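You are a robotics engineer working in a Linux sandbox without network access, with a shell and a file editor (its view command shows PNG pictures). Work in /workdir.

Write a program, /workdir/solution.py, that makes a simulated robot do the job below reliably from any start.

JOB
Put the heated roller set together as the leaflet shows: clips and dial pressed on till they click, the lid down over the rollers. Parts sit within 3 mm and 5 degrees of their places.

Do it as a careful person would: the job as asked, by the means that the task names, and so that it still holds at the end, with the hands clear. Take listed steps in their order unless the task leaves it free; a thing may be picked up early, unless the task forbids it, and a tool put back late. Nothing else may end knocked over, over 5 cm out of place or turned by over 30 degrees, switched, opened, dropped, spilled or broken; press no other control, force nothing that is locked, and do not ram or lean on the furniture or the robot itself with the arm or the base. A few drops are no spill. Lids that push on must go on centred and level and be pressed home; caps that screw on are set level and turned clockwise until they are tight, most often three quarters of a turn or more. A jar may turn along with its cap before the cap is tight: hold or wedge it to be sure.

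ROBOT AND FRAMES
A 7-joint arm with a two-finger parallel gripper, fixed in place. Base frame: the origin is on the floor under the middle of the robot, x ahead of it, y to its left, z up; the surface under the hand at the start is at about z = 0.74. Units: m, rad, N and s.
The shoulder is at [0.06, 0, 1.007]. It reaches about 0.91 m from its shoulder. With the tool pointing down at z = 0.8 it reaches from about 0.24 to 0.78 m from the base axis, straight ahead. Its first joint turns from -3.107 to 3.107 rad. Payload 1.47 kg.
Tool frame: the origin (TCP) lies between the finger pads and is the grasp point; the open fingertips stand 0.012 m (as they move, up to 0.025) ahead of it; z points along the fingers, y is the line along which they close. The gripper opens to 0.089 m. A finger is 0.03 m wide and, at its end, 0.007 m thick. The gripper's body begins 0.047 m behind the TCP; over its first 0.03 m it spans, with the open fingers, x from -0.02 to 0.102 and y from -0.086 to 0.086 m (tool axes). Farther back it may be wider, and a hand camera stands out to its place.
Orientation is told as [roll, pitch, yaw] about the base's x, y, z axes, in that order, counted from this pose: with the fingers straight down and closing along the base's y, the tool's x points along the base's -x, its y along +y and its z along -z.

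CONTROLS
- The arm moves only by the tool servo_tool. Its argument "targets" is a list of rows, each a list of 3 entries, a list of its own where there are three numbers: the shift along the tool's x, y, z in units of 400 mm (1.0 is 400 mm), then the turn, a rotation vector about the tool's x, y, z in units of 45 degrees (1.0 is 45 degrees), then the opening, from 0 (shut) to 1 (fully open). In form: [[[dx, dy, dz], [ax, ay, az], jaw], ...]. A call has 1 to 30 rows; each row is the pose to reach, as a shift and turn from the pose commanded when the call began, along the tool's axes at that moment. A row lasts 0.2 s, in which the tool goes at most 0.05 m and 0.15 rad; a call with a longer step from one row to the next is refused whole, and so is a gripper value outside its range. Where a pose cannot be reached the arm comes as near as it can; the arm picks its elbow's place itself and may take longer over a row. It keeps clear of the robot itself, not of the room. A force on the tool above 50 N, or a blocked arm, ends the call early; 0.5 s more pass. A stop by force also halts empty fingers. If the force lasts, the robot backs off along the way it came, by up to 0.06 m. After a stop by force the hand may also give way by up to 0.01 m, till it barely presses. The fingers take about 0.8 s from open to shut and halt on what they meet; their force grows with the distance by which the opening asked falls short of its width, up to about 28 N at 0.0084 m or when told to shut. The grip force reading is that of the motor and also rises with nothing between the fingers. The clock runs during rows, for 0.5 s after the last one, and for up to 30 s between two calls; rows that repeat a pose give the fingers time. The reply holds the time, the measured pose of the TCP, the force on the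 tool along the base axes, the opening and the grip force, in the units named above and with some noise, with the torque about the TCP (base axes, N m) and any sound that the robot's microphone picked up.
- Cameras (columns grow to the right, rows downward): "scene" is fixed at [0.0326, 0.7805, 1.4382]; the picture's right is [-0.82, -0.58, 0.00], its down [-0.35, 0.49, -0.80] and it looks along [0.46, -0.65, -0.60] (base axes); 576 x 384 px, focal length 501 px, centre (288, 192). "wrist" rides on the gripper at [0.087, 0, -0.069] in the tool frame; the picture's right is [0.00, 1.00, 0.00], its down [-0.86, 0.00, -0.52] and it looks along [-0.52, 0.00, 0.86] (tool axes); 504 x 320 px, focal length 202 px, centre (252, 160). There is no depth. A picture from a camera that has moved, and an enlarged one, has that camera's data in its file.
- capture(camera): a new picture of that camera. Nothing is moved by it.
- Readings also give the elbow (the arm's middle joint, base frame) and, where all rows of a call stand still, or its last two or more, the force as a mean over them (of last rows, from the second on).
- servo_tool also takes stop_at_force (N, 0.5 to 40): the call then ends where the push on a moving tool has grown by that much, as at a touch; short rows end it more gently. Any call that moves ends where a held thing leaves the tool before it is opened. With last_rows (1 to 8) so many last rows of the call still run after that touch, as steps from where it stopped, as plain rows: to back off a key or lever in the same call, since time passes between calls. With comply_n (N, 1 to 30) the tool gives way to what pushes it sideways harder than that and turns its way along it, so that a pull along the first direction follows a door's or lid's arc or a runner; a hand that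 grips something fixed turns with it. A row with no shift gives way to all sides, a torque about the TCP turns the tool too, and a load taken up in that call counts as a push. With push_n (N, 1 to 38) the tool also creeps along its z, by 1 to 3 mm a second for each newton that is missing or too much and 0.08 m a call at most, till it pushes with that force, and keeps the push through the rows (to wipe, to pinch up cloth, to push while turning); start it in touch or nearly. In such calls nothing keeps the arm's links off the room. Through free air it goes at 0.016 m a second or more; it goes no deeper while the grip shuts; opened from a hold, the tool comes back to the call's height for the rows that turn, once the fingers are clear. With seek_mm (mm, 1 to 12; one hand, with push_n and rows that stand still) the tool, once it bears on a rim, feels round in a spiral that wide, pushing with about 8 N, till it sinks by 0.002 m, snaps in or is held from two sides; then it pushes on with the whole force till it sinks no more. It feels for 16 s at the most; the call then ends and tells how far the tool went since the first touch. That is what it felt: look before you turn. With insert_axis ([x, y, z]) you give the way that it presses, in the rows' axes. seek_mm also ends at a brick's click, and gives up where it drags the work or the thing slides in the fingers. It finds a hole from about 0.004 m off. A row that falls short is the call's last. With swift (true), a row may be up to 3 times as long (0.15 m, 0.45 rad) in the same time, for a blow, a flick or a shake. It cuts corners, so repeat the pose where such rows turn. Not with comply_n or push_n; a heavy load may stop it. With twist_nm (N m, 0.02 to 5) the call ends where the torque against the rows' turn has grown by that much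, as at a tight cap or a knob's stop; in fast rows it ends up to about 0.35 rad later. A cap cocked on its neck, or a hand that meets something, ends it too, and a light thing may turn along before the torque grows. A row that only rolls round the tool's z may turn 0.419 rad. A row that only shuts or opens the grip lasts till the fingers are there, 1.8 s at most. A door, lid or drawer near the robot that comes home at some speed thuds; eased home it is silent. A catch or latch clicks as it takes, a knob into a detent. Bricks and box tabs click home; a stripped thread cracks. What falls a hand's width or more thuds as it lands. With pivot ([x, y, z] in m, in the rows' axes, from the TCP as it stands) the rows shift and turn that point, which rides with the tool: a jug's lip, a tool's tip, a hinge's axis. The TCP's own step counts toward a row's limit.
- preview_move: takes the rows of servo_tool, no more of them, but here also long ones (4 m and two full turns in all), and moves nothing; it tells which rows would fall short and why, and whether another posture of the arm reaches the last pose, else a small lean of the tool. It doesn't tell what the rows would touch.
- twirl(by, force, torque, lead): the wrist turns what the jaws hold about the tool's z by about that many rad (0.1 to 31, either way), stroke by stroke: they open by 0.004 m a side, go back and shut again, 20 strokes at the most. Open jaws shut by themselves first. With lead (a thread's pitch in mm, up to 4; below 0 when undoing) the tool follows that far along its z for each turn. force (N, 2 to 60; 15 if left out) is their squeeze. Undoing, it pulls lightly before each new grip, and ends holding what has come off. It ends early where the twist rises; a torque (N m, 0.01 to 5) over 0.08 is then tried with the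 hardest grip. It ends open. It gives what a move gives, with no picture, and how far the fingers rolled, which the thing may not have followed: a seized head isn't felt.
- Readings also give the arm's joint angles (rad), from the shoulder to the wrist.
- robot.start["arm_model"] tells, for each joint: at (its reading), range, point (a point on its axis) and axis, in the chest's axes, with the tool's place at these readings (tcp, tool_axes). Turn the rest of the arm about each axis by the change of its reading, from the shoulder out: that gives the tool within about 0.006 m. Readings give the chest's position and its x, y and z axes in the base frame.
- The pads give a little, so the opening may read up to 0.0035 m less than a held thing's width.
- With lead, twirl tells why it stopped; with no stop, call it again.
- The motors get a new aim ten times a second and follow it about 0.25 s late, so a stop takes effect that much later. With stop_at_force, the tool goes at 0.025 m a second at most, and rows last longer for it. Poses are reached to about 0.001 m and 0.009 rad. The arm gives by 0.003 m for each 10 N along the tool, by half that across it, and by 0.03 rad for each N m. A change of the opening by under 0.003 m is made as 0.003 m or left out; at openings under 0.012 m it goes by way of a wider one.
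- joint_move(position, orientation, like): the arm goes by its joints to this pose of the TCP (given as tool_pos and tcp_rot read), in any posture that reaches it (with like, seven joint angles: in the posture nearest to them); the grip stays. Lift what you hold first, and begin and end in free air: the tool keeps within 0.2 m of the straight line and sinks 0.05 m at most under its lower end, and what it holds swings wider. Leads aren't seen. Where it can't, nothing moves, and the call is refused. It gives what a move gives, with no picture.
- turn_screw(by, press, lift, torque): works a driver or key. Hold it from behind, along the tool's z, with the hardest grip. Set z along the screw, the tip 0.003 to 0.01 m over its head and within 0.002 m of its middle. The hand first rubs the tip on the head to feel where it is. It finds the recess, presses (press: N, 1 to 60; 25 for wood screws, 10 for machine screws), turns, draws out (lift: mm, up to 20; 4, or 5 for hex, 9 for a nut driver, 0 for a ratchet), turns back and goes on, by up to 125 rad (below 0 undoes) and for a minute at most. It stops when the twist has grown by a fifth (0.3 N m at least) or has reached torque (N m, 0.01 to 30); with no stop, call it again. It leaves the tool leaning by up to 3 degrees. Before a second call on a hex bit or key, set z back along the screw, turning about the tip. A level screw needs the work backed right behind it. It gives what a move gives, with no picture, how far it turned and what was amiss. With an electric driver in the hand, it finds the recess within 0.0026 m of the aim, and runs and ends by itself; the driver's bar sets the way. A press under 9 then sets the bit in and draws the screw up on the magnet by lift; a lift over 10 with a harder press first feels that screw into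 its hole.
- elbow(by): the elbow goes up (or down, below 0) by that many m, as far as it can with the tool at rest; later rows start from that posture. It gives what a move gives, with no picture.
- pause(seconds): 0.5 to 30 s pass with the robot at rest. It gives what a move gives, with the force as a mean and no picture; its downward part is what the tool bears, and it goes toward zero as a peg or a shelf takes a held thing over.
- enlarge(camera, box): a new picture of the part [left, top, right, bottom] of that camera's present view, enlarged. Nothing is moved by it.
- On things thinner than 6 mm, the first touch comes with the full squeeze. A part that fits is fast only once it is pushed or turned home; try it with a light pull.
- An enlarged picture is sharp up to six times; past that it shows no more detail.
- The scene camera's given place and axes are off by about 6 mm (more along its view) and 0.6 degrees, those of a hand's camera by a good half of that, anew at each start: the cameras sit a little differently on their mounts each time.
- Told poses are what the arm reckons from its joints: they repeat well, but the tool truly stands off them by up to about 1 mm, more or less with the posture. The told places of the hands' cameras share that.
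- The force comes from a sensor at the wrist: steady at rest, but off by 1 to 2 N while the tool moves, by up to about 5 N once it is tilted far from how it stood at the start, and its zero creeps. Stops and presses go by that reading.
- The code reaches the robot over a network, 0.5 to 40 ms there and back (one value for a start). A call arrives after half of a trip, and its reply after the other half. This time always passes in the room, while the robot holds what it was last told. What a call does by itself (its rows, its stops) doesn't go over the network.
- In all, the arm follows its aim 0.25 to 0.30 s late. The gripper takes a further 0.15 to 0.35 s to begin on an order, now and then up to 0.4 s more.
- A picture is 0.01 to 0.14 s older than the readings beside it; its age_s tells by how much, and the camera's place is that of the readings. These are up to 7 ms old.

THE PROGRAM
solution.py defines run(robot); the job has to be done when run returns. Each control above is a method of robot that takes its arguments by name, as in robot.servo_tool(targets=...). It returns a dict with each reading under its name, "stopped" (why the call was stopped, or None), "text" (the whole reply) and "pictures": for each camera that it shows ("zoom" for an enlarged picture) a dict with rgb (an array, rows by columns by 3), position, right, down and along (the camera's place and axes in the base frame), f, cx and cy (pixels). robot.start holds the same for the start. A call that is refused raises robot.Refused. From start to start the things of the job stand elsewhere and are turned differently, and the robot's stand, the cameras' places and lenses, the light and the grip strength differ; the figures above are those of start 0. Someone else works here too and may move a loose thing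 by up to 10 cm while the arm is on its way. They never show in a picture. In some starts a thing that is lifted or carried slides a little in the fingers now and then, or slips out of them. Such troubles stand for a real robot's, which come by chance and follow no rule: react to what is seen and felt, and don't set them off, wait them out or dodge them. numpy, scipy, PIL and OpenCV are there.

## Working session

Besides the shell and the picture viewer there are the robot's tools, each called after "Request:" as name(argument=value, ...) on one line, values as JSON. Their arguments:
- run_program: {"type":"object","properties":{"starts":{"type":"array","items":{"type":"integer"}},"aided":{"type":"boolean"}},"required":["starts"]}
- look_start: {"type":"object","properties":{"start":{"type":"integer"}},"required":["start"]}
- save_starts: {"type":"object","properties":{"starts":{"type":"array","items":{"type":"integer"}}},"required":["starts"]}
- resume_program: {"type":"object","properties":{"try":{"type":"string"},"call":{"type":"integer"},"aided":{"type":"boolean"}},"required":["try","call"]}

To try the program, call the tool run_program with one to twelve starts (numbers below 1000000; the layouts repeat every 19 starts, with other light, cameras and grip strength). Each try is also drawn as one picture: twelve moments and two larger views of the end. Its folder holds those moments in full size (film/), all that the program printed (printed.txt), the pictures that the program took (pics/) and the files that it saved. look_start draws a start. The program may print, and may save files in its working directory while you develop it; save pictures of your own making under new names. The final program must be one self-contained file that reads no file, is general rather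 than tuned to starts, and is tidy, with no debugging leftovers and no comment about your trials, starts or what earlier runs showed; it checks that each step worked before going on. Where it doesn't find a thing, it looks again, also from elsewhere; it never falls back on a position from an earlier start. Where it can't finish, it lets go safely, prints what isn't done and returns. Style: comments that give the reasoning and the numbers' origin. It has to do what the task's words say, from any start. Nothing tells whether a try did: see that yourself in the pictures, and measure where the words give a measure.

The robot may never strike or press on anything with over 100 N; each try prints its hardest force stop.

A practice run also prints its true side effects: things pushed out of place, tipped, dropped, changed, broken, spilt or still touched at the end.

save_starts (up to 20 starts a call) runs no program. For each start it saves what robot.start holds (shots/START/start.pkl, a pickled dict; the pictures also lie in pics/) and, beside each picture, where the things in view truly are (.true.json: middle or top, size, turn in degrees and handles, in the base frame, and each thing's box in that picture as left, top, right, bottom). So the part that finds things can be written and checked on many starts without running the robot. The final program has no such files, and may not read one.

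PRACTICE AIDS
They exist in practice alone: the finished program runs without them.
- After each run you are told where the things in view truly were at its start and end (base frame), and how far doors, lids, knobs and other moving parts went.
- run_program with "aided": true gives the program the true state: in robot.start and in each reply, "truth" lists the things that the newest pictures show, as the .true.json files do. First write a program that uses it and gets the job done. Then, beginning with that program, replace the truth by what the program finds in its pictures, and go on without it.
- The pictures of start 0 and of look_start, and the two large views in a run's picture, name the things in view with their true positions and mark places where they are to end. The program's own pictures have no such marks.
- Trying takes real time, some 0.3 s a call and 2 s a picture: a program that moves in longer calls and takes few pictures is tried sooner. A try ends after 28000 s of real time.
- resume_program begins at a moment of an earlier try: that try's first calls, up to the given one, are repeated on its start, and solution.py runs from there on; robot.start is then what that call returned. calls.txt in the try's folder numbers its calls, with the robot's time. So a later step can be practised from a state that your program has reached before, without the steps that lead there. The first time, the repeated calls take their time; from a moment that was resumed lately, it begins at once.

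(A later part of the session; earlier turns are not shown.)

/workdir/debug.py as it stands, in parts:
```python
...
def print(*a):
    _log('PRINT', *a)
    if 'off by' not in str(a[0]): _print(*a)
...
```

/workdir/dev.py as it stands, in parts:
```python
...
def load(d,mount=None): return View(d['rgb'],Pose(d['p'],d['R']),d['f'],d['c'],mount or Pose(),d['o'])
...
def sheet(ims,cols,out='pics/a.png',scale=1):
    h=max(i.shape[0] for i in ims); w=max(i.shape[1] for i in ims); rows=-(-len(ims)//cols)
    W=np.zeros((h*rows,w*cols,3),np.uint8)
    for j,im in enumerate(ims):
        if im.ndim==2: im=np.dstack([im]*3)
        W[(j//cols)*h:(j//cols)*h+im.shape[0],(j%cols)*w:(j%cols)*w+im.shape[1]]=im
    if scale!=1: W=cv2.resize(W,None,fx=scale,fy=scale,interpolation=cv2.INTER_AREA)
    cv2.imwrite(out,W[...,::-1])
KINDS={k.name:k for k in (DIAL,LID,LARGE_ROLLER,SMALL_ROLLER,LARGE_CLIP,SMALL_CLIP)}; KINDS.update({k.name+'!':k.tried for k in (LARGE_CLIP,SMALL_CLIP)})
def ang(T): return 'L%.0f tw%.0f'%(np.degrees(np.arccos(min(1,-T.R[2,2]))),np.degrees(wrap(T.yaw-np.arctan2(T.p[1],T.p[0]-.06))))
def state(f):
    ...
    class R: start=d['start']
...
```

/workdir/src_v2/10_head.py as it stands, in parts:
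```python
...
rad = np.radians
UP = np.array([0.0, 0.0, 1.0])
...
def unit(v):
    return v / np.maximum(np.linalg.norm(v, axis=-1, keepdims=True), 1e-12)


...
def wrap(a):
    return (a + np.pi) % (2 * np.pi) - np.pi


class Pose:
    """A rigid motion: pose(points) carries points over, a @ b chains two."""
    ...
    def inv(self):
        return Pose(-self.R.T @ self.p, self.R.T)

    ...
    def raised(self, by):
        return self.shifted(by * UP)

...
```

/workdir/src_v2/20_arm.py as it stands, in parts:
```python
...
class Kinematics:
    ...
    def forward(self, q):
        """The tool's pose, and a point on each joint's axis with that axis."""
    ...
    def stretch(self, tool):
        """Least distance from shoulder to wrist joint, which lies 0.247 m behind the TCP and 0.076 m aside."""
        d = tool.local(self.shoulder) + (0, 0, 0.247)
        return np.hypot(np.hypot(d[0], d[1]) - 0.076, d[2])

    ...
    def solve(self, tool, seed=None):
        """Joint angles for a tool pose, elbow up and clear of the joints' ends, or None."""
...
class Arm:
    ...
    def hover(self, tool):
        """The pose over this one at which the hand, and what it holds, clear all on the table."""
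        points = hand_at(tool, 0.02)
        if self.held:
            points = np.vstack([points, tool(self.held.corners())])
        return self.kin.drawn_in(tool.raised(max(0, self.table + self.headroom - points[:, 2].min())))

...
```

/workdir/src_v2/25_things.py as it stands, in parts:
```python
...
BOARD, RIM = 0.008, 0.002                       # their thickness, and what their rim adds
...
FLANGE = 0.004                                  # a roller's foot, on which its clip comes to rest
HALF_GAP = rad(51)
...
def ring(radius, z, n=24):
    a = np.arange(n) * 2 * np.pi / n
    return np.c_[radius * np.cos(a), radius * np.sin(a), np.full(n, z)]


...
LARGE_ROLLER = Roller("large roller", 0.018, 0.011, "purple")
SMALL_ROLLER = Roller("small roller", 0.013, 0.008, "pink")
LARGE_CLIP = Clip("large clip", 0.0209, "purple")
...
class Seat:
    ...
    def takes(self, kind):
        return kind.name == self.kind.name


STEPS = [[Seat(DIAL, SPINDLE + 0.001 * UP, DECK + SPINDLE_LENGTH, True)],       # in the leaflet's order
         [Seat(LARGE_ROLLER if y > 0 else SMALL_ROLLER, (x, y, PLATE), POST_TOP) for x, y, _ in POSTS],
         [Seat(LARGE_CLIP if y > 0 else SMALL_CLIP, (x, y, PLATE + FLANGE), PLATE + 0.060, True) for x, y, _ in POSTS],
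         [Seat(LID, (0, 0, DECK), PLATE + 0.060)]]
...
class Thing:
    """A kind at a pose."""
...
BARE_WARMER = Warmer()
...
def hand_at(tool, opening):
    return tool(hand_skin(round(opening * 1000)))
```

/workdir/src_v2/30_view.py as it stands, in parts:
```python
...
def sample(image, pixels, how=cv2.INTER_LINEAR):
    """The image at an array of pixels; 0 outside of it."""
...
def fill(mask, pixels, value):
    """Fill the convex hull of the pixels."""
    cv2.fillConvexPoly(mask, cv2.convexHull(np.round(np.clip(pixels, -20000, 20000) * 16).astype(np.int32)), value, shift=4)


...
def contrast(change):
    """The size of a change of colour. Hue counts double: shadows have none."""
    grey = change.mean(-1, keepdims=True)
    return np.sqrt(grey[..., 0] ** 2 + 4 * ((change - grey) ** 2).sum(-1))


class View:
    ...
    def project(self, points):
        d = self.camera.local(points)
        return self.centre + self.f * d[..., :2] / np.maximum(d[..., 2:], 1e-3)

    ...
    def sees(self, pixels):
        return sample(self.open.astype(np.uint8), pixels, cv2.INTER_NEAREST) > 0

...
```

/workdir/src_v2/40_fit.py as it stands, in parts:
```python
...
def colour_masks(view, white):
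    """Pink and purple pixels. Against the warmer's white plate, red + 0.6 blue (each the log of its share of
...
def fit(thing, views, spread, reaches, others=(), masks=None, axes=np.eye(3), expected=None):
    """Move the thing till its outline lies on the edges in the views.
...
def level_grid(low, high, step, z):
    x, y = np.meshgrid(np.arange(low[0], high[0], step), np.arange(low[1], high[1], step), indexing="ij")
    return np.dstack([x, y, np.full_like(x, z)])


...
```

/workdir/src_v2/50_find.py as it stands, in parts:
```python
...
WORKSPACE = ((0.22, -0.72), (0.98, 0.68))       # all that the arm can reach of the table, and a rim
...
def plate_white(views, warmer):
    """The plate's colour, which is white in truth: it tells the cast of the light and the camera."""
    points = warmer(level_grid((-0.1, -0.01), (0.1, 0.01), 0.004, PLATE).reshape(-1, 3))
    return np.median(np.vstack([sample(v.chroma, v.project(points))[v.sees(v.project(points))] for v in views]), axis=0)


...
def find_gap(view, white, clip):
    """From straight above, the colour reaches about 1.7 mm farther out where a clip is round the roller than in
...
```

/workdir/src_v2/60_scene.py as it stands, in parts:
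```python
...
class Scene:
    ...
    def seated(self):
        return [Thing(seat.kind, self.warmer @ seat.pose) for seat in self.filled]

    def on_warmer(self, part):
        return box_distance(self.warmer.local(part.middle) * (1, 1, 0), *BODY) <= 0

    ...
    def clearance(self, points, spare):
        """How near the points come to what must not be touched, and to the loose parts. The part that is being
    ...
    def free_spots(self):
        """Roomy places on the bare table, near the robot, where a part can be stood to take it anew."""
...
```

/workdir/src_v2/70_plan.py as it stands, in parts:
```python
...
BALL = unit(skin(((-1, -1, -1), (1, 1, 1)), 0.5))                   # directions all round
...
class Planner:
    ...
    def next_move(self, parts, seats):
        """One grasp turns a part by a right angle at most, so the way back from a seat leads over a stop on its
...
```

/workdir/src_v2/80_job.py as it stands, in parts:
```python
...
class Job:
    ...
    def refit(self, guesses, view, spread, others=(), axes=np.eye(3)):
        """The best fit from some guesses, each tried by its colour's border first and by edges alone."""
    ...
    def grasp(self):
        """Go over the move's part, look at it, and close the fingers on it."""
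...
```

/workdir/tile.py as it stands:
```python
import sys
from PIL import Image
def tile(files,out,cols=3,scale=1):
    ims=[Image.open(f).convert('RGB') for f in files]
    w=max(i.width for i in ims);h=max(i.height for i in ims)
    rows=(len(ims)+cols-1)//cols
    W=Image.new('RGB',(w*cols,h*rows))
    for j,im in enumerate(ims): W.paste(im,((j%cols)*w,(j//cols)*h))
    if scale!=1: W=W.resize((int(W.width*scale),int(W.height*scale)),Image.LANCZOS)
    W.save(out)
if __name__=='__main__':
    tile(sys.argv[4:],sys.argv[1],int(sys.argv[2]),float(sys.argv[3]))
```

```bash
cd /workdir; cat > t_sh.py <<'E'
from dev import *
import re
for run,m,r in (('47',526,541),('47',609,622),('49',423,436),('49',720,734),('51',260,272),('43',59,72)):
    job=state(f'runs/021_start{run}/m{m:04d}.pkl'); sc=job.scene; pl=job.planner
    step=[st for st in STEPS if any(s not in sc.filled for s in st)][0]; seats=[s for s in step if s not in sc.filled]
    parts=[p for p in sc.loose if any(s.takes(p.kind) for s in seats)]
    mv=pl.next_move([p for p in parts if sc.on_warmer(p)] or parts,seats); sc.loose.remove(mv.part)
    d=pickle.load(open(f'runs/021_start{run}/r{r:04d}.pkl','rb')); v=load(d['view'],Pose(*d['mount']))
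    part=Thing(mv.part.kind,Pose(*d['guess'])); closing=v.tool.R[:,1]
    along = part.pose.R[:, 2]; across = unit(np.cross(closing, along))
    seen=job.refit([Thing(part.kind, part.pose.raised(-s)) for s in (0,0.006)],v,(0.001, 0.003, 0.003, 0.1, 0.15, 0.015),axes=np.c_[closing, np.cross(across, closing), across])
    held=v.tool.inv()@seen.pose
    for nm,T in (('plan',mv.goal.pose@mv.grasp.tool),('real',mv.goal.pose@held.inv())):
        sp=Thing(part.kind,mv.goal.pose).middle; q=pl.kin.solve(T)
        s=f'{run} {nm} {ang(T)} clr {np.array(sc.clearance(hand_at(T,mv.grasp.width+.007),sp))} stretch {pl.kin.stretch(T):.3f} q {q is not None} hov {pl.kin.solve(sc.arm.hover(T)) is not None}'
        if q is not None:
            elbow, wrist = pl.kin.forward(q)[1][[3, 5]]
            forearm = wrist + np.outer((0, 0.05, 0.10, 0.15), unit(elbow - wrist))[:, None] + 0.06 * BALL
            s+=f' fore {np.array(sc.clearance(forearm.reshape(-1,3),sp))}'
        print(s)
E
timeout 500 python3 t_sh.py
```

```text
47 plan L55 tw-33 clr [0.0098 0.01  ] stretch 0.266 q True hov True fore [0.01 0.01]
47 real L55 tw-34 clr [0.009 0.01 ] stretch 0.264 q False hov True
47 plan L60 tw-50 clr [0.0099 0.01  ] stretch 0.290 q True hov True fore [0.01 0.01]
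47 real L60 tw-51 clr [0.009 0.01 ] stretch 0.287 q False hov True
49 plan L40 tw31 clr [0.0044 0.01  ] stretch 0.565 q True hov True fore [0.01 0.01]
49 real L43 tw29 clr [-0.003  0.01 ] stretch 0.581 q True hov True fore [0.01 0.01]
49 plan L55 tw-13 clr [0.0038 0.01  ] stretch 0.311 q True hov True fore [0.01 0.01]
49 real L56 tw-11 clr [0.0043 0.01  ] stretch 0.309 q False hov True
51 plan L40 tw-1 clr [0.0044 0.01  ] stretch 0.576 q True hov True fore [0.01 0.01]
51 real L45 tw-1 clr [-0.0021  0.01  ] stretch 0.599 q True hov True fore [0.01 0.01]
43 plan L10 tw-66 clr [0.0049 0.01  ] stretch 0.597 q True hov True fore [0.01 0.01]
43 real L21 tw-68 clr [-0.0016  0.01  ] stretch 0.586 q True hov True fore [0.01 0.01]
```

```bash
cd /workdir; cat > t_no.py <<'E'
from dev import *
def plan_pic(sc,extra=()):
    g=sc.ground; im=np.zeros(g.bare.shape+(3,),np.uint8); im[g.bare]=(150,120,70); im[g.floors>sc.arm.table+.004]=(170,170,170); im[g.tops>sc.arm.table+.009]=(90,90,90); im[g.tops>sc.arm.table+.012]=(200,60,60)
    S=4; im=cv2.resize(im,None,fx=S,fy=S,interpolation=cv2.INTER_NEAREST)
    px=lambda P:((P[:,:2]-WORKSPACE[0])/.004*S+S/2)[:,::-1]
    for t in [Thing(BARE_WARMER,sc.warmer)]+sc.seated()+sc.loose:
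        for pc in t.kind.pieces: fill(im,px(t.pose(pc)),{'pink':(255,130,170),'purple':(150,80,220),None:(40,40,40)}[t.kind.colour])
    return np.ascontiguousarray(im[::-1,::-1])
if __name__=='__main__':
  ims=[]
  for run,m in (('44',788),('50',None),('43',1040),('51',502)):
    fs=sorted(glob.glob(f'runs/021_start{run}/m*.pkl')); f=[x for x in fs if m is None or int(x[-8:-4])<=m][-1]
    job=state(f); sc=job.scene; print(f,[(_t.kind.name,len(_t.kind.twins),_t.middle,_t.stance,_t.pose.R[:,2].round(2),_t.pose.R[2,1].round(2)) for _t in sc.loose], sc.warmer.p, len(sc.filled), sc.free_spots())
    ims.append(plan_pic(sc))
  sheet(ims,2,scale=0.6)
E
timeout 500 python3 t_no.py
```

```text
runs/021_start44/m0788.pkl [('lid', 2, array([0.75  , 0.2956, 0.7997]), np.int64(1), array([-0.01, -0.  ,  1.  ]), np.float64(-0.01)), ('small clip', 2, array([ 0.4952, -0.2832,  0.7503]), np.int64(0), array([0.12, 0.99, 0.01]), np.float64(1.0))] [ 0.7156 -0.0088  0.7391] 14 [array([ 0.492 , -0.096 ,  0.7407]), array([ 0.332 , -0.372 ,  0.7407]), array([0.452 , 0.104 , 0.7407])]
runs/021_start50/m1318.pkl [('lid', 2, array([0.7488, 0.3459, 0.8007]), np.int64(1), array([ 0.  , -0.01,  1.  ]), np.float64(0.0)), ('small clip', 2, array([ 0.4711, -0.2636,  0.7499]), np.int64(0), array([ 0.98,  0.18, -0.01]), np.float64(1.0)), ('large roller', 24, array([0.4388, 0.0774, 0.759 ]), np.int64(0), array([-0.83, -0.56, -0.05]), np.float64(1.0)), ('large clip', 2, array([0.5607, 0.1971, 0.7522]), np.int64(0), array([ 0.83, -0.56,  0.02]), np.float64(1.0))] [0.6778 0.0577 0.7403] 13 [array([ 0.5   , -0.012 ,  0.7416]), array([ 0.352 , -0.356 ,  0.7416]), array([ 0.372 , -0.16  ,  0.7416])]
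runs/021_start43/m1040.pkl [('lid', 2, array([0.7463, 0.3904, 0.8005]), np.int64(1), array([-0.01,  0.  ,  1.  ]), np.float64(-0.01)), ('large clip', 2, array([ 0.4716, -0.1486,  0.7536]), np.int64(0), array([ 0.04, -1.  ,  0.01]), np.float64(1.0))] [0.6695 0.1157 0.7402] 14 [array([0.448 , 0.024 , 0.7409]), array([0.46  , 0.192 , 0.7409]), array([ 0.328 , -0.392 ,  0.7409])]
runs/021_start51/m0502.pkl [('lid', 2, array([0.7486, 0.3452, 0.8011]), np.int64(1), array([-0.01,  0.  ,  1.  ]), np.float64(-0.01)), ('small clip', 2, array([ 0.7689, -0.2717,  0.7537]), np.int64(0), array([0.16, 0.99, 0.02]), np.float64(1.0)), ('large clip', 2, array([ 0.4756, -0.2375,  0.7537]), np.int64(0), array([ 0.84, -0.54, -0.  ]), np.float64(1.0)), ('large clip', 2, array([ 0.5129, -0.3138,  0.7538]), np.int64(0), array([ 0.49, -0.87, -0.01]), np.float64(1.0))] [0.6796 0.0561 0.7401] 12 [array([ 0.464 , -0.028 ,  0.7406]), array([0.476 , 0.124 , 0.7406]), array([0.428 , 0.256 , 0.7406])]
```

View /workdir/pics/a.png

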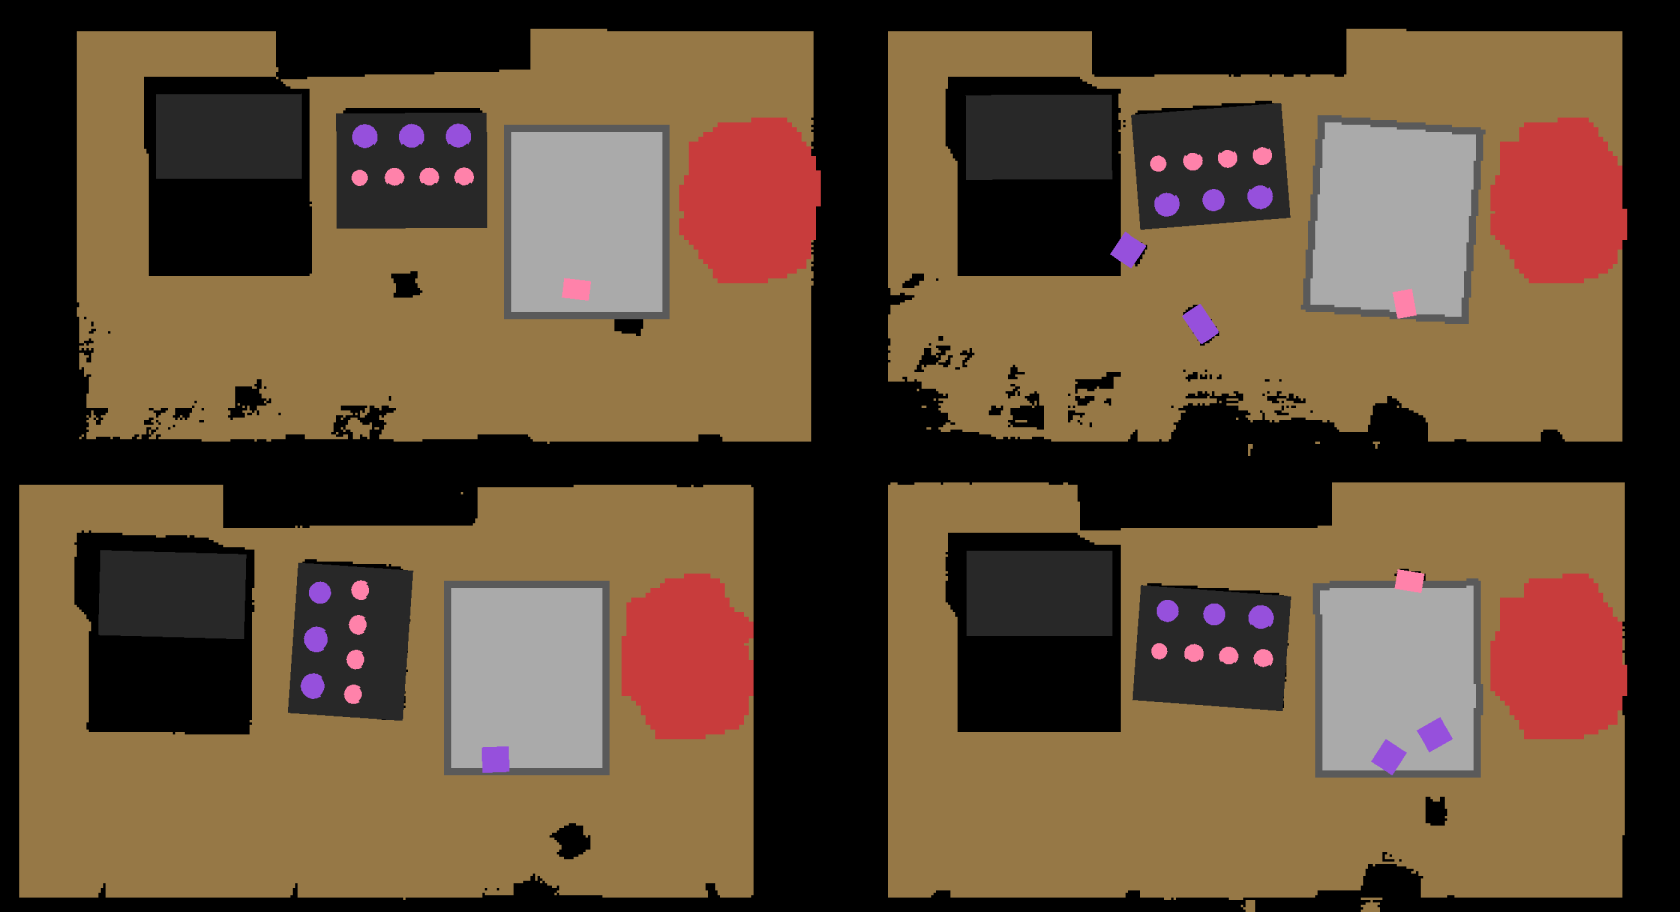

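```bash
cd /workdir; cat > t_bd.py <<'E'
from dev import *
def yellow_of(f):
    d=pickle.load(open(f,'rb')); m=Pose(*d['mount']); views=[load(v,m) for v in d['survey']]; W=Pose(*d['warmer']); white=plate_white(views,W)
    grid=level_grid(*WORKSPACE,0.004,d['table']); Y=[]
    for view in views:
        pixels = view.project(grid + BOARD * UP)
        red, blue = np.moveaxis(sample(cv2.blur(view.chroma, (3, 3)), pixels) - white, -1, 0)
        Y.append(np.ma.array(red - blue, mask=~view.sees(pixels) | (red + 0.6 * blue > 0.11)))
    return d,views,white,np.ma.median(np.ma.array(Y),0).filled(0)
if __name__=='__main__':
  ims=[]
  for run,m in (('44',59),('44',788),('43',1040),('51',502)):
    fs=sorted(glob.glob(f'runs/021_start{run}/s*.pkl')); f=[x for x in fs if int(x[-8:-4])<=max(m,int(fs[0][-8:-4]))][-1]
    d,views,white,Y=yellow_of(f); print(f,[(t['name'],t['centre'],t.get('size'),t['yaw']) for t in d['truth'] if 'clip' not in t['name'] and not t['name'].endswith('roller')][:8])
    ims.append(cv2.resize(np.clip(Y*500+30,0,255).astype(np.uint8)[::-1,::-1],None,fx=2.4,fy=2.4))
  sheet(ims,2)
E
timeout 500 python3 t_bd.py | cut -c1-900
```

```text
runs/021_start44/s0060.pkl [('roller warmer', [0.696, -0.009, 0.786], [0.254, 0.195, 0.092], -90.0), ('warmer lid', [0.75, 0.295, 0.799], [0.242, 0.14, 0.102], -90.0)]
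runs/021_start44/s0609.pkl [('roller warmer', [0.694, -0.01, 0.786], [0.254, 0.195, 0.092], -90.0), ('warmer lid', [0.75, 0.295, 0.799], [0.242, 0.14, 0.102], -90.0)]
runs/021_start43/s0999.pkl [('roller warmer', [0.667, 0.092, 0.786], [0.254, 0.195, 0.092], -4.0), ('warmer lid', [0.747, 0.389, 0.799], [0.242, 0.14, 0.102], -92.0)]
runs/021_start51/s0317.pkl [('roller warmer', [0.658, 0.058, 0.786], [0.254, 0.195, 0.092], -94.0), ('warmer lid', [0.75, 0.345, 0.799], [0.242, 0.14, 0.102], -90.0), ('heat dial', [0.581, -0.022, 0.788], [0.026, 0.026, 0.018], -93.0)]
```

View /workdir/pics/a.png

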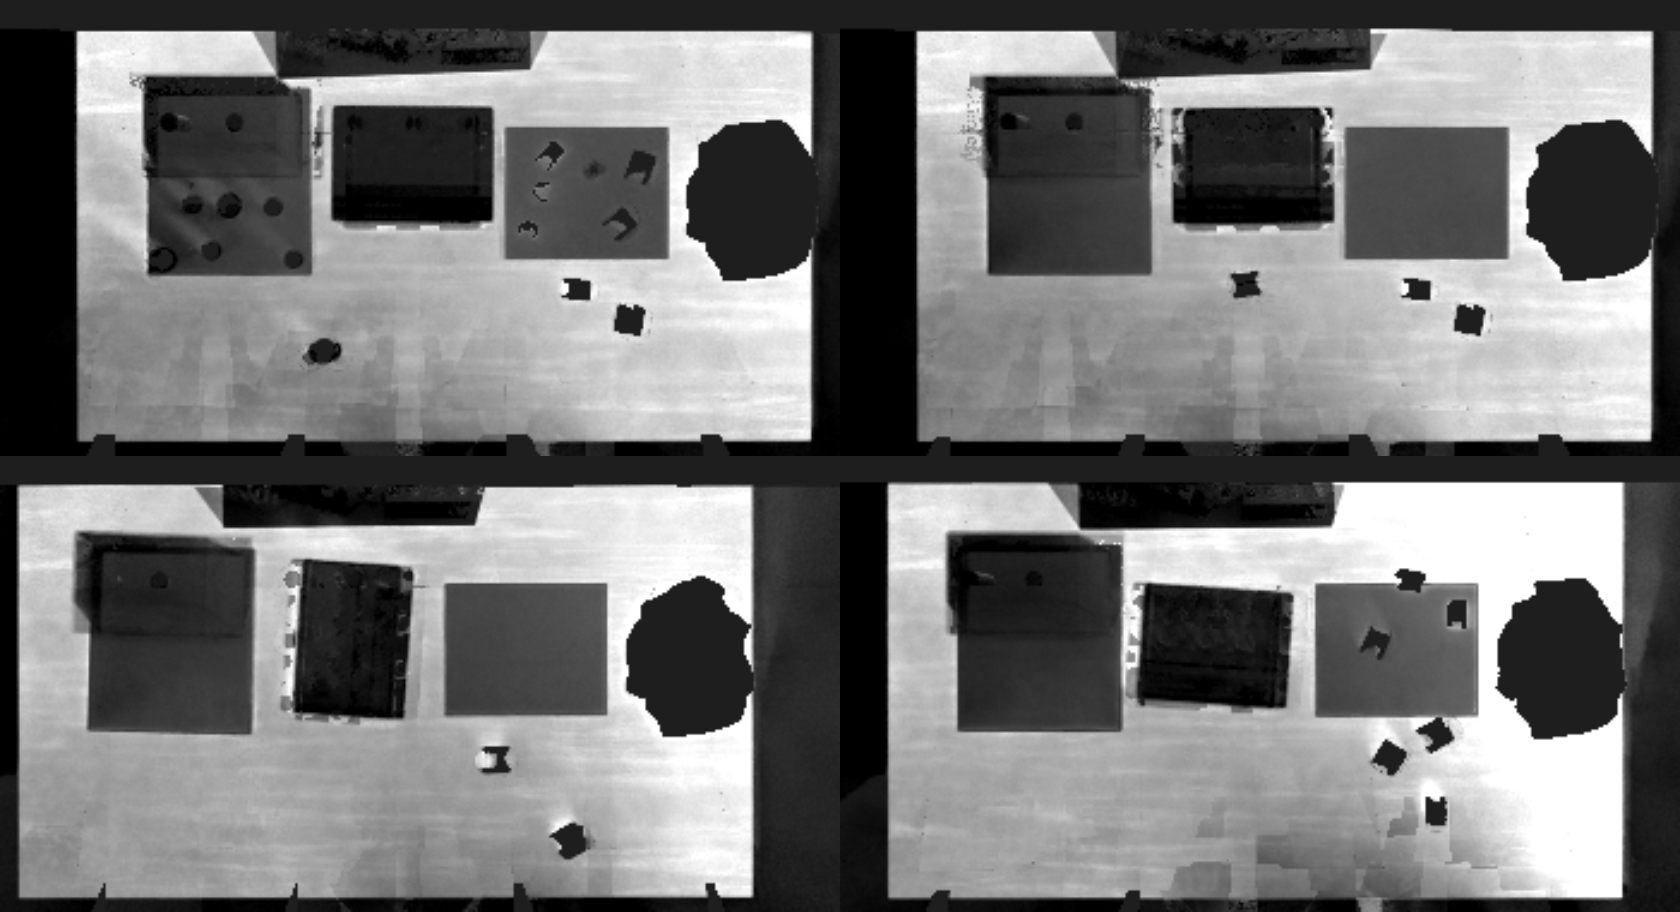

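```bash
cd /workdir; ls runs/021_start50/ | grep -v "^[mvrsg][0-9]" ; cat runs/021_start50/printed.txt | cut -c1-120 | tail -5; sed -n '917,927p' runs/021_start50/calls.txt; python3 tile.py pics/a.png 2 1.5 runs/021_start50/v0901.jpg runs/021_start50/v0917.jpg runs/021_start50/v0926.jpg; grep "  gap" runs/021_start47/log.txt | cut -c1-150; grep VERDICT runs/021_start4[678]/log.txt runs/021_start53/log.txt
```

```text
calls.txt
film
film.png
log.txt
pics
printed.txt
solution.py
Looking again: stopped on the way down (stopped in row 8: the force on the tool passed its limit at 50 N (the readings a
Looking again: the large clip slipped out of the fingers.
Looking again: the large clip slipped out of the fingers.
Looking again: the large clip is not where it was.
Not done; not in place: 1 x large clip, 1 x small clip, 1 x lid
917 1556.2 s enlarge
918 1558.2 s servo_tool
919 1559.2 s pause
920 1562.2 s servo_tool
921 1563.8 s servo_tool
922 1567.0 s servo_tool
923 1567.7 s servo_tool
924 1570.5 s joint_move
925 1571.5 s pause
926 1571.6 s enlarge
927 1574.0 s servo_tool
[697]   gap large clip [ 0.5551 -0.0103] -0.8 yaw -11.4 [(-10.0, 0)]
[701]   gap small clip [ 0.5337 -0.0754] -2.8 yaw -13.4 [(-13.0, 0)]
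[715]   gap small clip [ 0.5907 -0.0861] -2.0 yaw -12.6 [(-11.0, 0)]
[718]   gap large clip [ 0.6317 -0.0246] -1.0 yaw -11.6 [(-11.0, 0)]
[721]   gap large clip [ 0.7084 -0.039 ] -2.5 yaw -13.1 [(-10.0, 0)]
[735]   gap small clip [ 0.7047 -0.1075] -2.8 yaw -13.4 [(-11.0, 0)]
[751]   gap small clip [ 0.6477 -0.0968] -7.0 yaw -17.6 [(-11.0, 0)]
[769]   gap large clip [ 0.5551 -0.0103] -0.2 yaw -10.9 [(-10.0, 0)]
[772]   gap small clip [ 0.5337 -0.0754] -0.5 yaw -11.1 [(-10.0, 0)]
[775]   gap small clip [ 0.5907 -0.0861] -3.0 yaw -13.6 [(-11.0, 0)]
[789]   gap large clip [ 0.6317 -0.0246] -2.2 yaw -12.9 [(-11.0, 0)]
[792]   gap large clip [ 0.7084 -0.039 ] 1.2 yaw -9.4 [(-8.0, 0)]
[795]   gap small clip [ 0.7047 -0.1075] 0.2 yaw -10.4 [(-8.0, 0)]
[798]   gap small clip [ 0.6477 -0.0968] 1.8 yaw -8.9 [(-4.0, 0)]
[804]   gap large clip [ 0.5551 -0.0103] -0.8 yaw -11.4 [(-10.0, 0)]
[807]   gap small clip [ 0.5337 -0.0754] -0.5 yaw -11.1 [(-10.0, 0)]
[810]   gap small clip [ 0.5907 -0.0861] 1.0 yaw -9.6 [(-8.0, 0)]
[813]   gap large clip [ 0.6317 -0.0246] -1.2 yaw -11.9 [(-11.0, 0)]
[817]   gap large clip [ 0.7084 -0.039 ] 1.2 yaw -9.4 [(-8.0, 0)]
[820]   gap small clip [ 0.7047 -0.1075] 1.2 yaw -9.4 [(-8.0, 0)]
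[823]   gap small clip [ 0.6477 -0.0968] 2.0 yaw -8.6 [(-4.0, 0)]
runs/021_start46/log.txt:[738] VERDICT ['heat dial?']
runs/021_start47/log.txt:[848] VERDICT ['heat dial?', 'small roller clip [-1. -0.  0.] 7deg tilt0']
runs/021_start48/log.txt:[920] VERDICT ['heat dial?']
runs/021_start53/log.txt:[1036] VERDICT ['heat dial?']
```

View /workdir/pics/a.png

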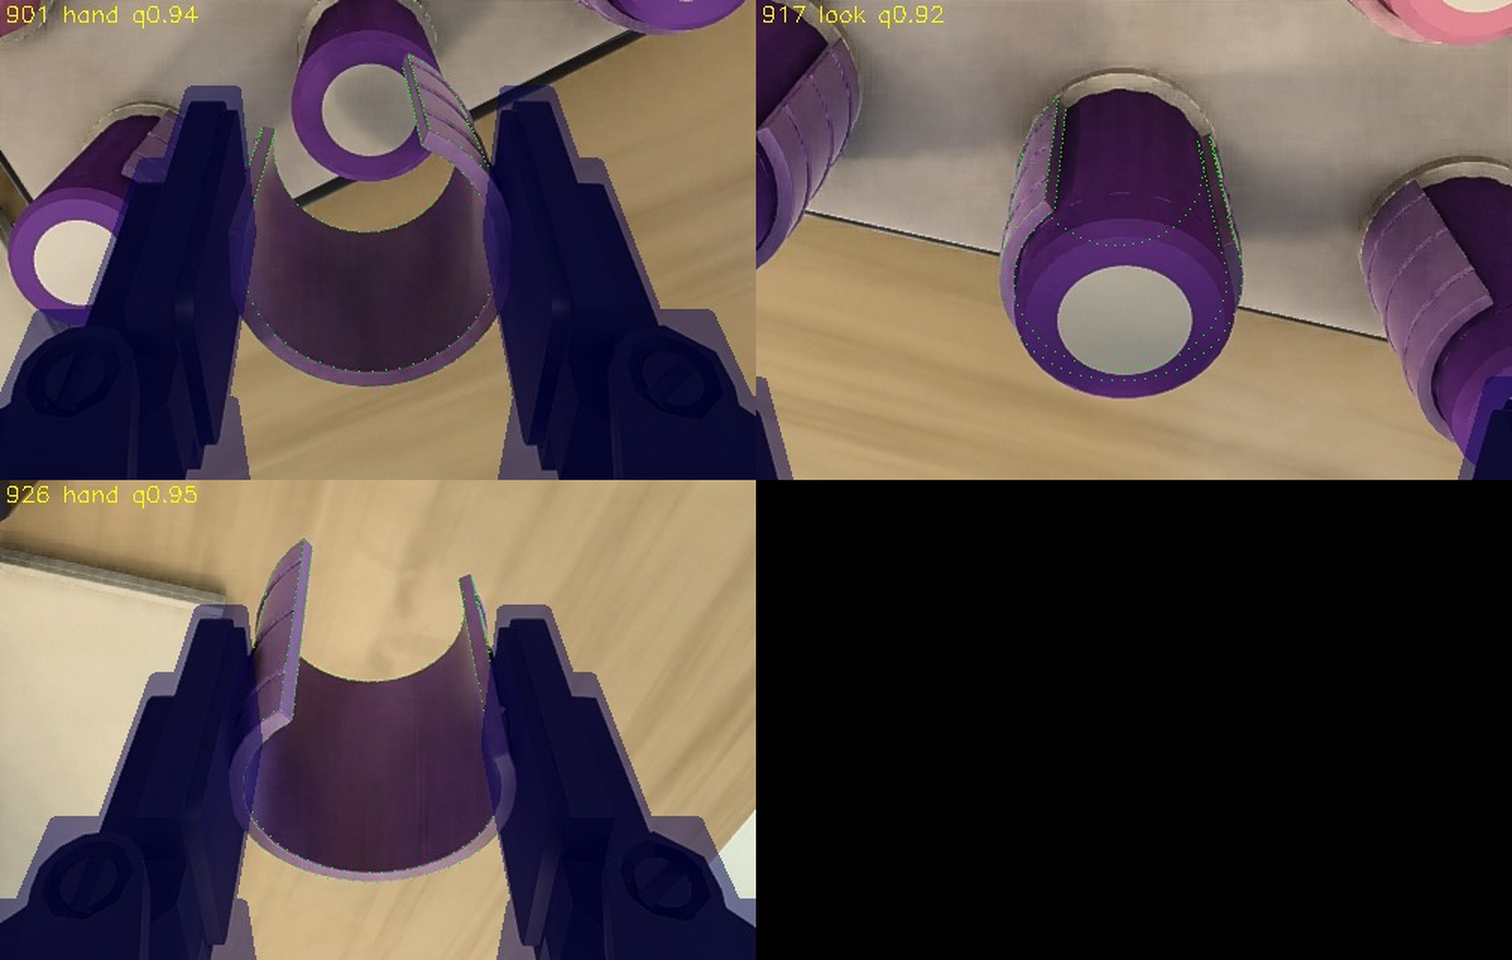

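```bash
cd /workdir; cat > t_g.py <<'E'
from dev import *
def gload(f):
    d=pickle.load(open(f,'rb')); v=load(d['view'],Pose(d['mount']['p'],d['mount']['R'])); clip=Thing(KINDS[d['kind']],Pose(*d['guess']))
    tr=[t for t in d['truth'] if 'clip' in t['name'] and np.hypot(*(np.array(t['centre'])-clip.pose.p)[:2])<0.012]
    return d,v,clip,tr
if __name__=='__main__':
    ims=[]
    for n in (751,798,735,721):
        d,v,clip,tr=gload(f'runs/021_start47/g{n:04d}.pkl'); im=v.rgb.copy()
        for u in v.project(clip.pose(ring(clip.kind.radius,0.044,60))): cv2.circle(im,tuple(np.round(u).astype(int).tolist()),0,(0,255,0),-1)
        ims.append(im[:,70:-70]); print(v.camera.p-clip.pose.p,tr)
    sheet(ims,2,scale=2)
E
python3 t_g.py
```

```text
[0.0006 0.     0.2121] [{'name': 'small roller clip', 'centre': [0.647, -0.095, 0.812], 'size': [0.032, 0.026, 0.044], 'yaw': -11.0, 'tilt': 0, 'foot_top_z': [0.79, 0.834]}]
[0.0007 0.0007 0.2113] [{'name': 'small roller clip', 'centre': [0.647, -0.095, 0.812], 'size': [0.032, 0.026, 0.044], 'yaw': -4.0, 'tilt': 0, 'foot_top_z': [0.79, 0.834]}]
[0.0001 0.0002 0.2106] [{'name': 'small roller clip', 'centre': [0.704, -0.105, 0.812], 'size': [0.032, 0.026, 0.044], 'yaw': -11.0, 'tilt': 0, 'foot_top_z': [0.79, 0.834]}]
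[0.0004 0.001  0.2115] [{'name': 'large roller clip', 'centre': [0.708, -0.037, 0.812], 'size': [0.042, 0.034, 0.044], 'yaw': -10.0, 'tilt': 0, 'foot_top_z': [0.79, 0.834]}]
```

View /workdir/pics/a.png

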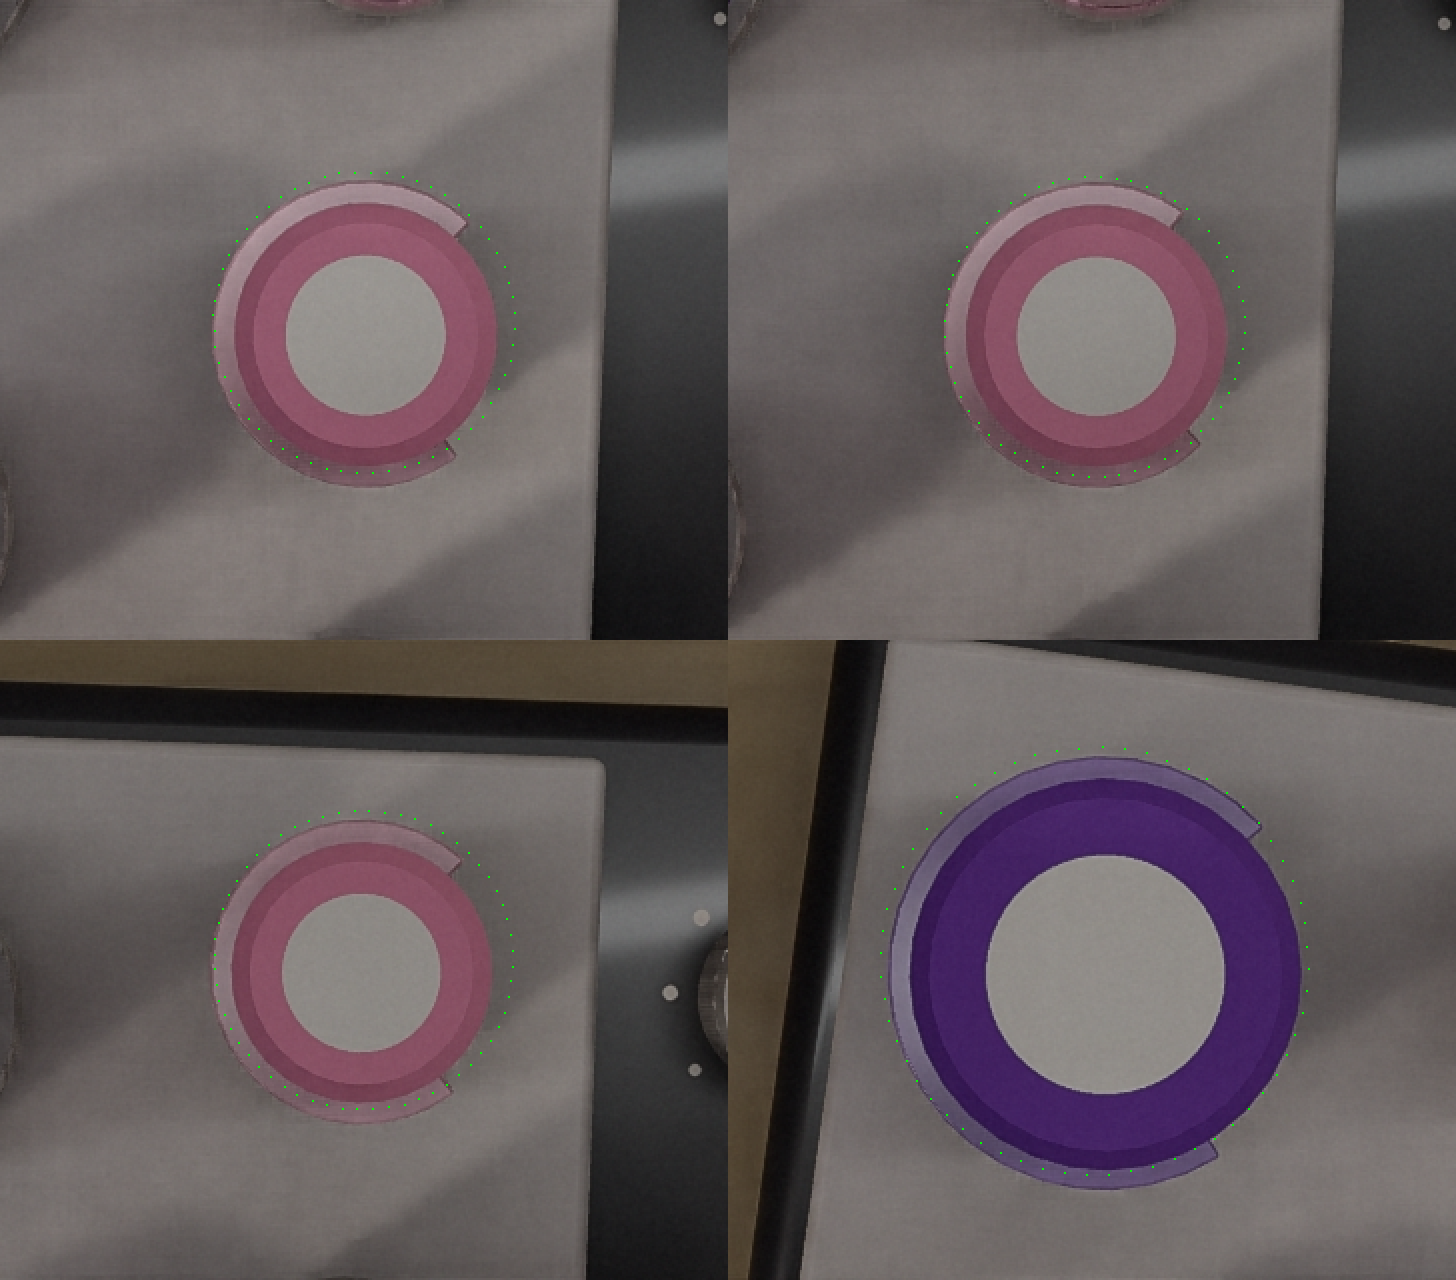

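```bash
cd /workdir; cat > t_g2.py <<'E'
from t_g import *
def centred(v,clip):
    kind=LARGE_ROLLER if clip.kind is LARGE_CLIP else SMALL_ROLLER
    r=Thing(kind,clip.pose.raised(-FLANGE)); m=[colour_masks(v,d['white'])[kind.colour]]
    r=fit(r,[v],(0.004,0.004,1e-4,1e-4,1e-4,1e-4),(0.005,0.003,0.001,0.0005,0.0003),masks=m)
    return r
def lips(view,clip,angle):
    fine=rad(np.arange(-8,8.1,0.25)); tot=[]
    for side in (-1,1):
        a=angle+side*HALF_GAP+fine
        rays=np.c_[np.sin(a),-np.cos(a),0*a]
        px=view.project(clip.pose(rays[:,None]*(clip.kind.radius-np.linspace(0.0004,0.0014,5))[:,None]+clip.kind.height*UP))
        prof=sample(view.smooth,px).mean(1); tot.append(contrast(prof[4:]-prof[:-4]))
    return [angle+fine[2:-2][t.argmax()] for t in tot]
R=[]
for f in sorted(glob.glob('runs/021_start*/g*.pkl')):
    d,v,clip,tr=gload(f); r=centred(v,clip); c2=Thing(clip.kind,r.pose.raised(FLANGE))
    a0=find_gap(v,d['white'],clip); a1=find_gap(v,d['white'],c2)
    if not tr or a1 is None:
        if tr or a1 is not None or r.quality<.6: print(f,tr,a0,a1,round(r.quality,2))
        continue
    l=lips(v,c2,a1); e=lambda a:np.degrees(wrap(clip.pose.yaw+a-rad(tr[0]['yaw'])))
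    R.append((e(a0) if a0 is not None else 99,e(a1),e(np.mean(l)),np.degrees(l[1]-l[0]),r.quality,1000*np.linalg.norm(c2.pose.p-clip.pose.p),clip.kind is LARGE_CLIP))
    if abs(R[-1][1])>2 or abs(R[-1][2])>1.5: print(f,np.round(R[-1],1),tr[0]['tilt'])
R=np.array(R); R=R[abs(R[:,1])<20]; print(len(R)); print(R.mean(0),R.std(0)); print(np.percentile(R,[0,5,50,95,100],axis=0).round(2))
E
timeout 550 python3 t_g2.py
```

```text
runs/021_start43/g1353.pkl [-1.4 -2.1  0.5 -1.3  1.   0.4  0. ] 0
runs/021_start43/g1389.pkl [-1.6 -2.4  0.5 -1.3  1.   0.5  0. ] 0
runs/021_start43/g1426.pkl [-1.4 -2.4  0.5 -1.3  1.   0.6  0. ] 0
runs/021_start47/g0751.pkl [-6.6 -3.4  0.4 -1.5  1.   1.2  0. ] 0
runs/021_start47/g0798.pkl [-4.9 -3.1  0.5 -1.3  1.   0.9  0. ] 0
runs/021_start47/g0823.pkl [-4.6 -2.9  0.6 -1.   1.   0.7  0. ] 0
119
[-0.4322 -0.1528  0.156  -1.6471  0.9891  0.7003  0.4286] [1.5135 0.7495 0.3979 0.8687 0.032  0.3724 0.4949]
[[-6.63 -3.38 -0.8  -3.25  0.79  0.07  0.  ]
 [-2.68 -1.46 -0.61 -2.75  0.95  0.17  0.  ]
 [-0.38  0.12  0.2  -2.    1.    0.66  0.  ]
 [ 1.52  0.63  0.75  0.25  1.    1.37  1.  ]
 [ 2.87  1.07  1.    0.25  1.    1.93  1.  ]]
```

```bash
cd /workdir; cat > t_slips.py <<'E'
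import sys,glob,re
for d in sorted(glob.glob(f'runs/{sys.argv[1]}_start*')):
    L=open(d+'/log.txt').read().split('\n'); calls={int(l.split()[0]):l.split()[3] for l in open(d+'/calls.txt') if l[0].isdigit()}
    for i,l in enumerate(L):
        if 'slipped' in l:
            n=int(l[1:l.index(']')]); j=max(k for k in range(i) if ' MOVE ' in L[k]); steps=[re.match(r'\[\d+\] +(\w+ ?\d*)',x)[1].strip() for x in L[j+1:i]]
            g=[int(x[1:x.index(']')]) for x in L[j:i] if 'feel 6' in x]
            nx=[x for x in L[i:] if ' MOVE ' in x or 'Looking' in x][1:2]
            print(d[-2:],n,calls[n][:5],f'+{n-g[-1]}',re.sub(r'cost.*-> (\w+).*',r'\1',L[j][L[j].index('MOVE')+5:]),steps[-3:],'=>',re.sub(r'cost.*','',nx[0][nx[0].index(']')+1:])[:60] if nx else '')
E
python3 t_slips.py 021
```

```text
43 460 servo +2 small clip [ 0.6527 -0.1091  0.7582] st0 seat ['feel 6', 'HEARD', 'STOPPED'] =>  MOVE small clip [ 0.6728 -0.2594  0.7582] st0 
43 557 servo +3 large clip [ 0.729  -0.255   0.7615] st0 table ['feel 6', 'HEARD', 'STOPPED'] =>  MOVE large clip [ 0.3852 -0.1958  0.7603] st0 
43 960 servo +2 large clip [ 0.3592 -0.3246  0.7618] st1 seat ['look', 'feel 6', 'STOPPED'] =>  MOVE large clip [ 0.3385 -0.2701  0.7529] st0 
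44 223 servo +2 large roller [0.5454 0.4053 0.7777] st1 seat ['look', 'feel 6', 'STOPPED'] =>  MOVE large roller [0.5467 0.4041 0.7776] st1 
44 464 servo +3 large clip [ 0.6046 -0.354   0.7615] st0 table ['feel 6', 'HEARD', 'STOPPED'] =>  MOVE large clip [ 0.6168 -0.2234  0.7681] st0 
44 572 servo +2 large clip! [0.5    0.044  0.7616] st0 table ['look', 'feel 6', 'STOPPED'] =>  MOVE large clip [0.5044 0.0015 0.7601] st0 
46 335 servo +3 large clip [ 0.6707 -0.2361  0.7624] st0 seat ['feel 6', 'HEARD', 'STOPPED'] =>  MOVE large clip [ 0.6458 -0.094   0.7587] st0 
46 541 servo +7 small clip! [0.7702 0.0425 0.8131] st-1 table ['feel 6', 'hand', 'STOPPED'] =>  MOVE small clip [ 0.3796 -0.3091  0.7623] st1 
48 413 servo +2 small clip [ 0.388  -0.316   0.7508] st0 table ['look', 'feel 6', 'STOPPED'] =>  MOVE small clip [ 0.3956 -0.3632  0.7576] st0 
48 609 servo +3 small clip [ 0.452  -0.212   0.7508] st0 table ['feel 6', 'HEARD', 'STOPPED'] =>  MOVE small clip [ 0.4993 -0.2561  0.7569] st0 
48 746 enlar +4 large clip! [ 0.4    -0.3     0.7617] st0 table ['REFUSED', 'HEARD', 'STOPPED'] =>  MOVE large clip [ 0.3    -0.4405  0.7631] st0 
49 646 servo +2 small clip! [0.428  0.02   0.7561] st0 seat ['look', 'feel 6', 'STOPPED'] =>  MOVE small clip [0.4345 0.0018 0.755 ] st0 
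49 976 joint +3 small clip [0.3    0.4    0.7622] st-1 seat ['feel 6', 'HEARD', 'STOPPED'] =>  MOVE small clip [0.4534 0.3428 0.7592] st0 
49 1227 joint +3 large clip! [0.344  0.36   0.7611] st0 table ['feel 6', 'HEARD', 'STOPPED'] =>  MOVE large clip [0.3908 0.2586 0.7602] st0 
50 114 servo +2 small roller [0.4366 0.2387 0.7704] st1 seat ['feel 6', 'HEARD', 'STOPPED'] =>  MOVE small roller [0.6324 0.274  0.7789] st1 
50 381 servo +2 large clip [ 0.6201 -0.2514  0.7614] st0 seat ['look', 'feel 6', 'STOPPED'] =>  MOVE large clip [ 0.6213 -0.2535  0.7613] st0 
50 800 joint +3 large clip! [0.436  0.248  0.7636] st1 seat ['feel 6', 'HEARD', 'STOPPED'] =>  MOVE large clip [0.3469 0.3987 0.7615] st0 
50 850 servo +3 large clip [0.3469 0.3987 0.7615] st0 table ['feel 6', 'HEARD', 'STOPPED'] =>  MOVE large clip [0.4284 0.2489 0.7625] st1 
50 1161 servo +2 large clip! [ 0.372  -0.164   0.7636] st-1 table ['look', 'feel 6', 'STOPPED'] =>  MOVE large clip [ 0.3098 -0.2004  0.7531] st0 
50 1279 servo +6 large clip! [ 0.5    -0.012   0.7625] st0 table ['hand', 'HEARD', 'STOPPED'] =>  MOVE large clip [0.5607 0.1971 0.7522] st0 
51 734 servo +3 large clip! [ 0.456  -0.1     0.7626] st-1 table ['feel 6', 'HEARD', 'STOPPED'] =>  MOVE large clip [ 0.494  -0.1093  0.7616] st1 
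51 827 servo +2 large clip! [ 0.384  -0.32    0.7626] st-1 table ['look', 'feel 6', 'STOPPED'] =>  MOVE large clip [ 0.3838 -0.2514  0.7533] st0 
52 310 servo +4 small clip! [ 0.6598 -0.0146  0.812 ] st-1 table ['look', 'feel 6', 'STOPPED'] =>  MOVE small clip [ 0.5197 -0.1278  0.7941] st0 
53 368 servo +3 small clip [ 0.6238 -0.2958  0.7575] st0 seat ['feel 6', 'HEARD', 'STOPPED'] =>  MOVE small clip [ 0.5792 -0.2625  0.763 ] st0 
53 665 servo +2 small clip [ 0.5981 -0.4011  0.7576] st0 table ['look', 'feel 6', 'STOPPED'] =>  MOVE small clip [ 0.6101 -0.364   0.7621] st0 
```

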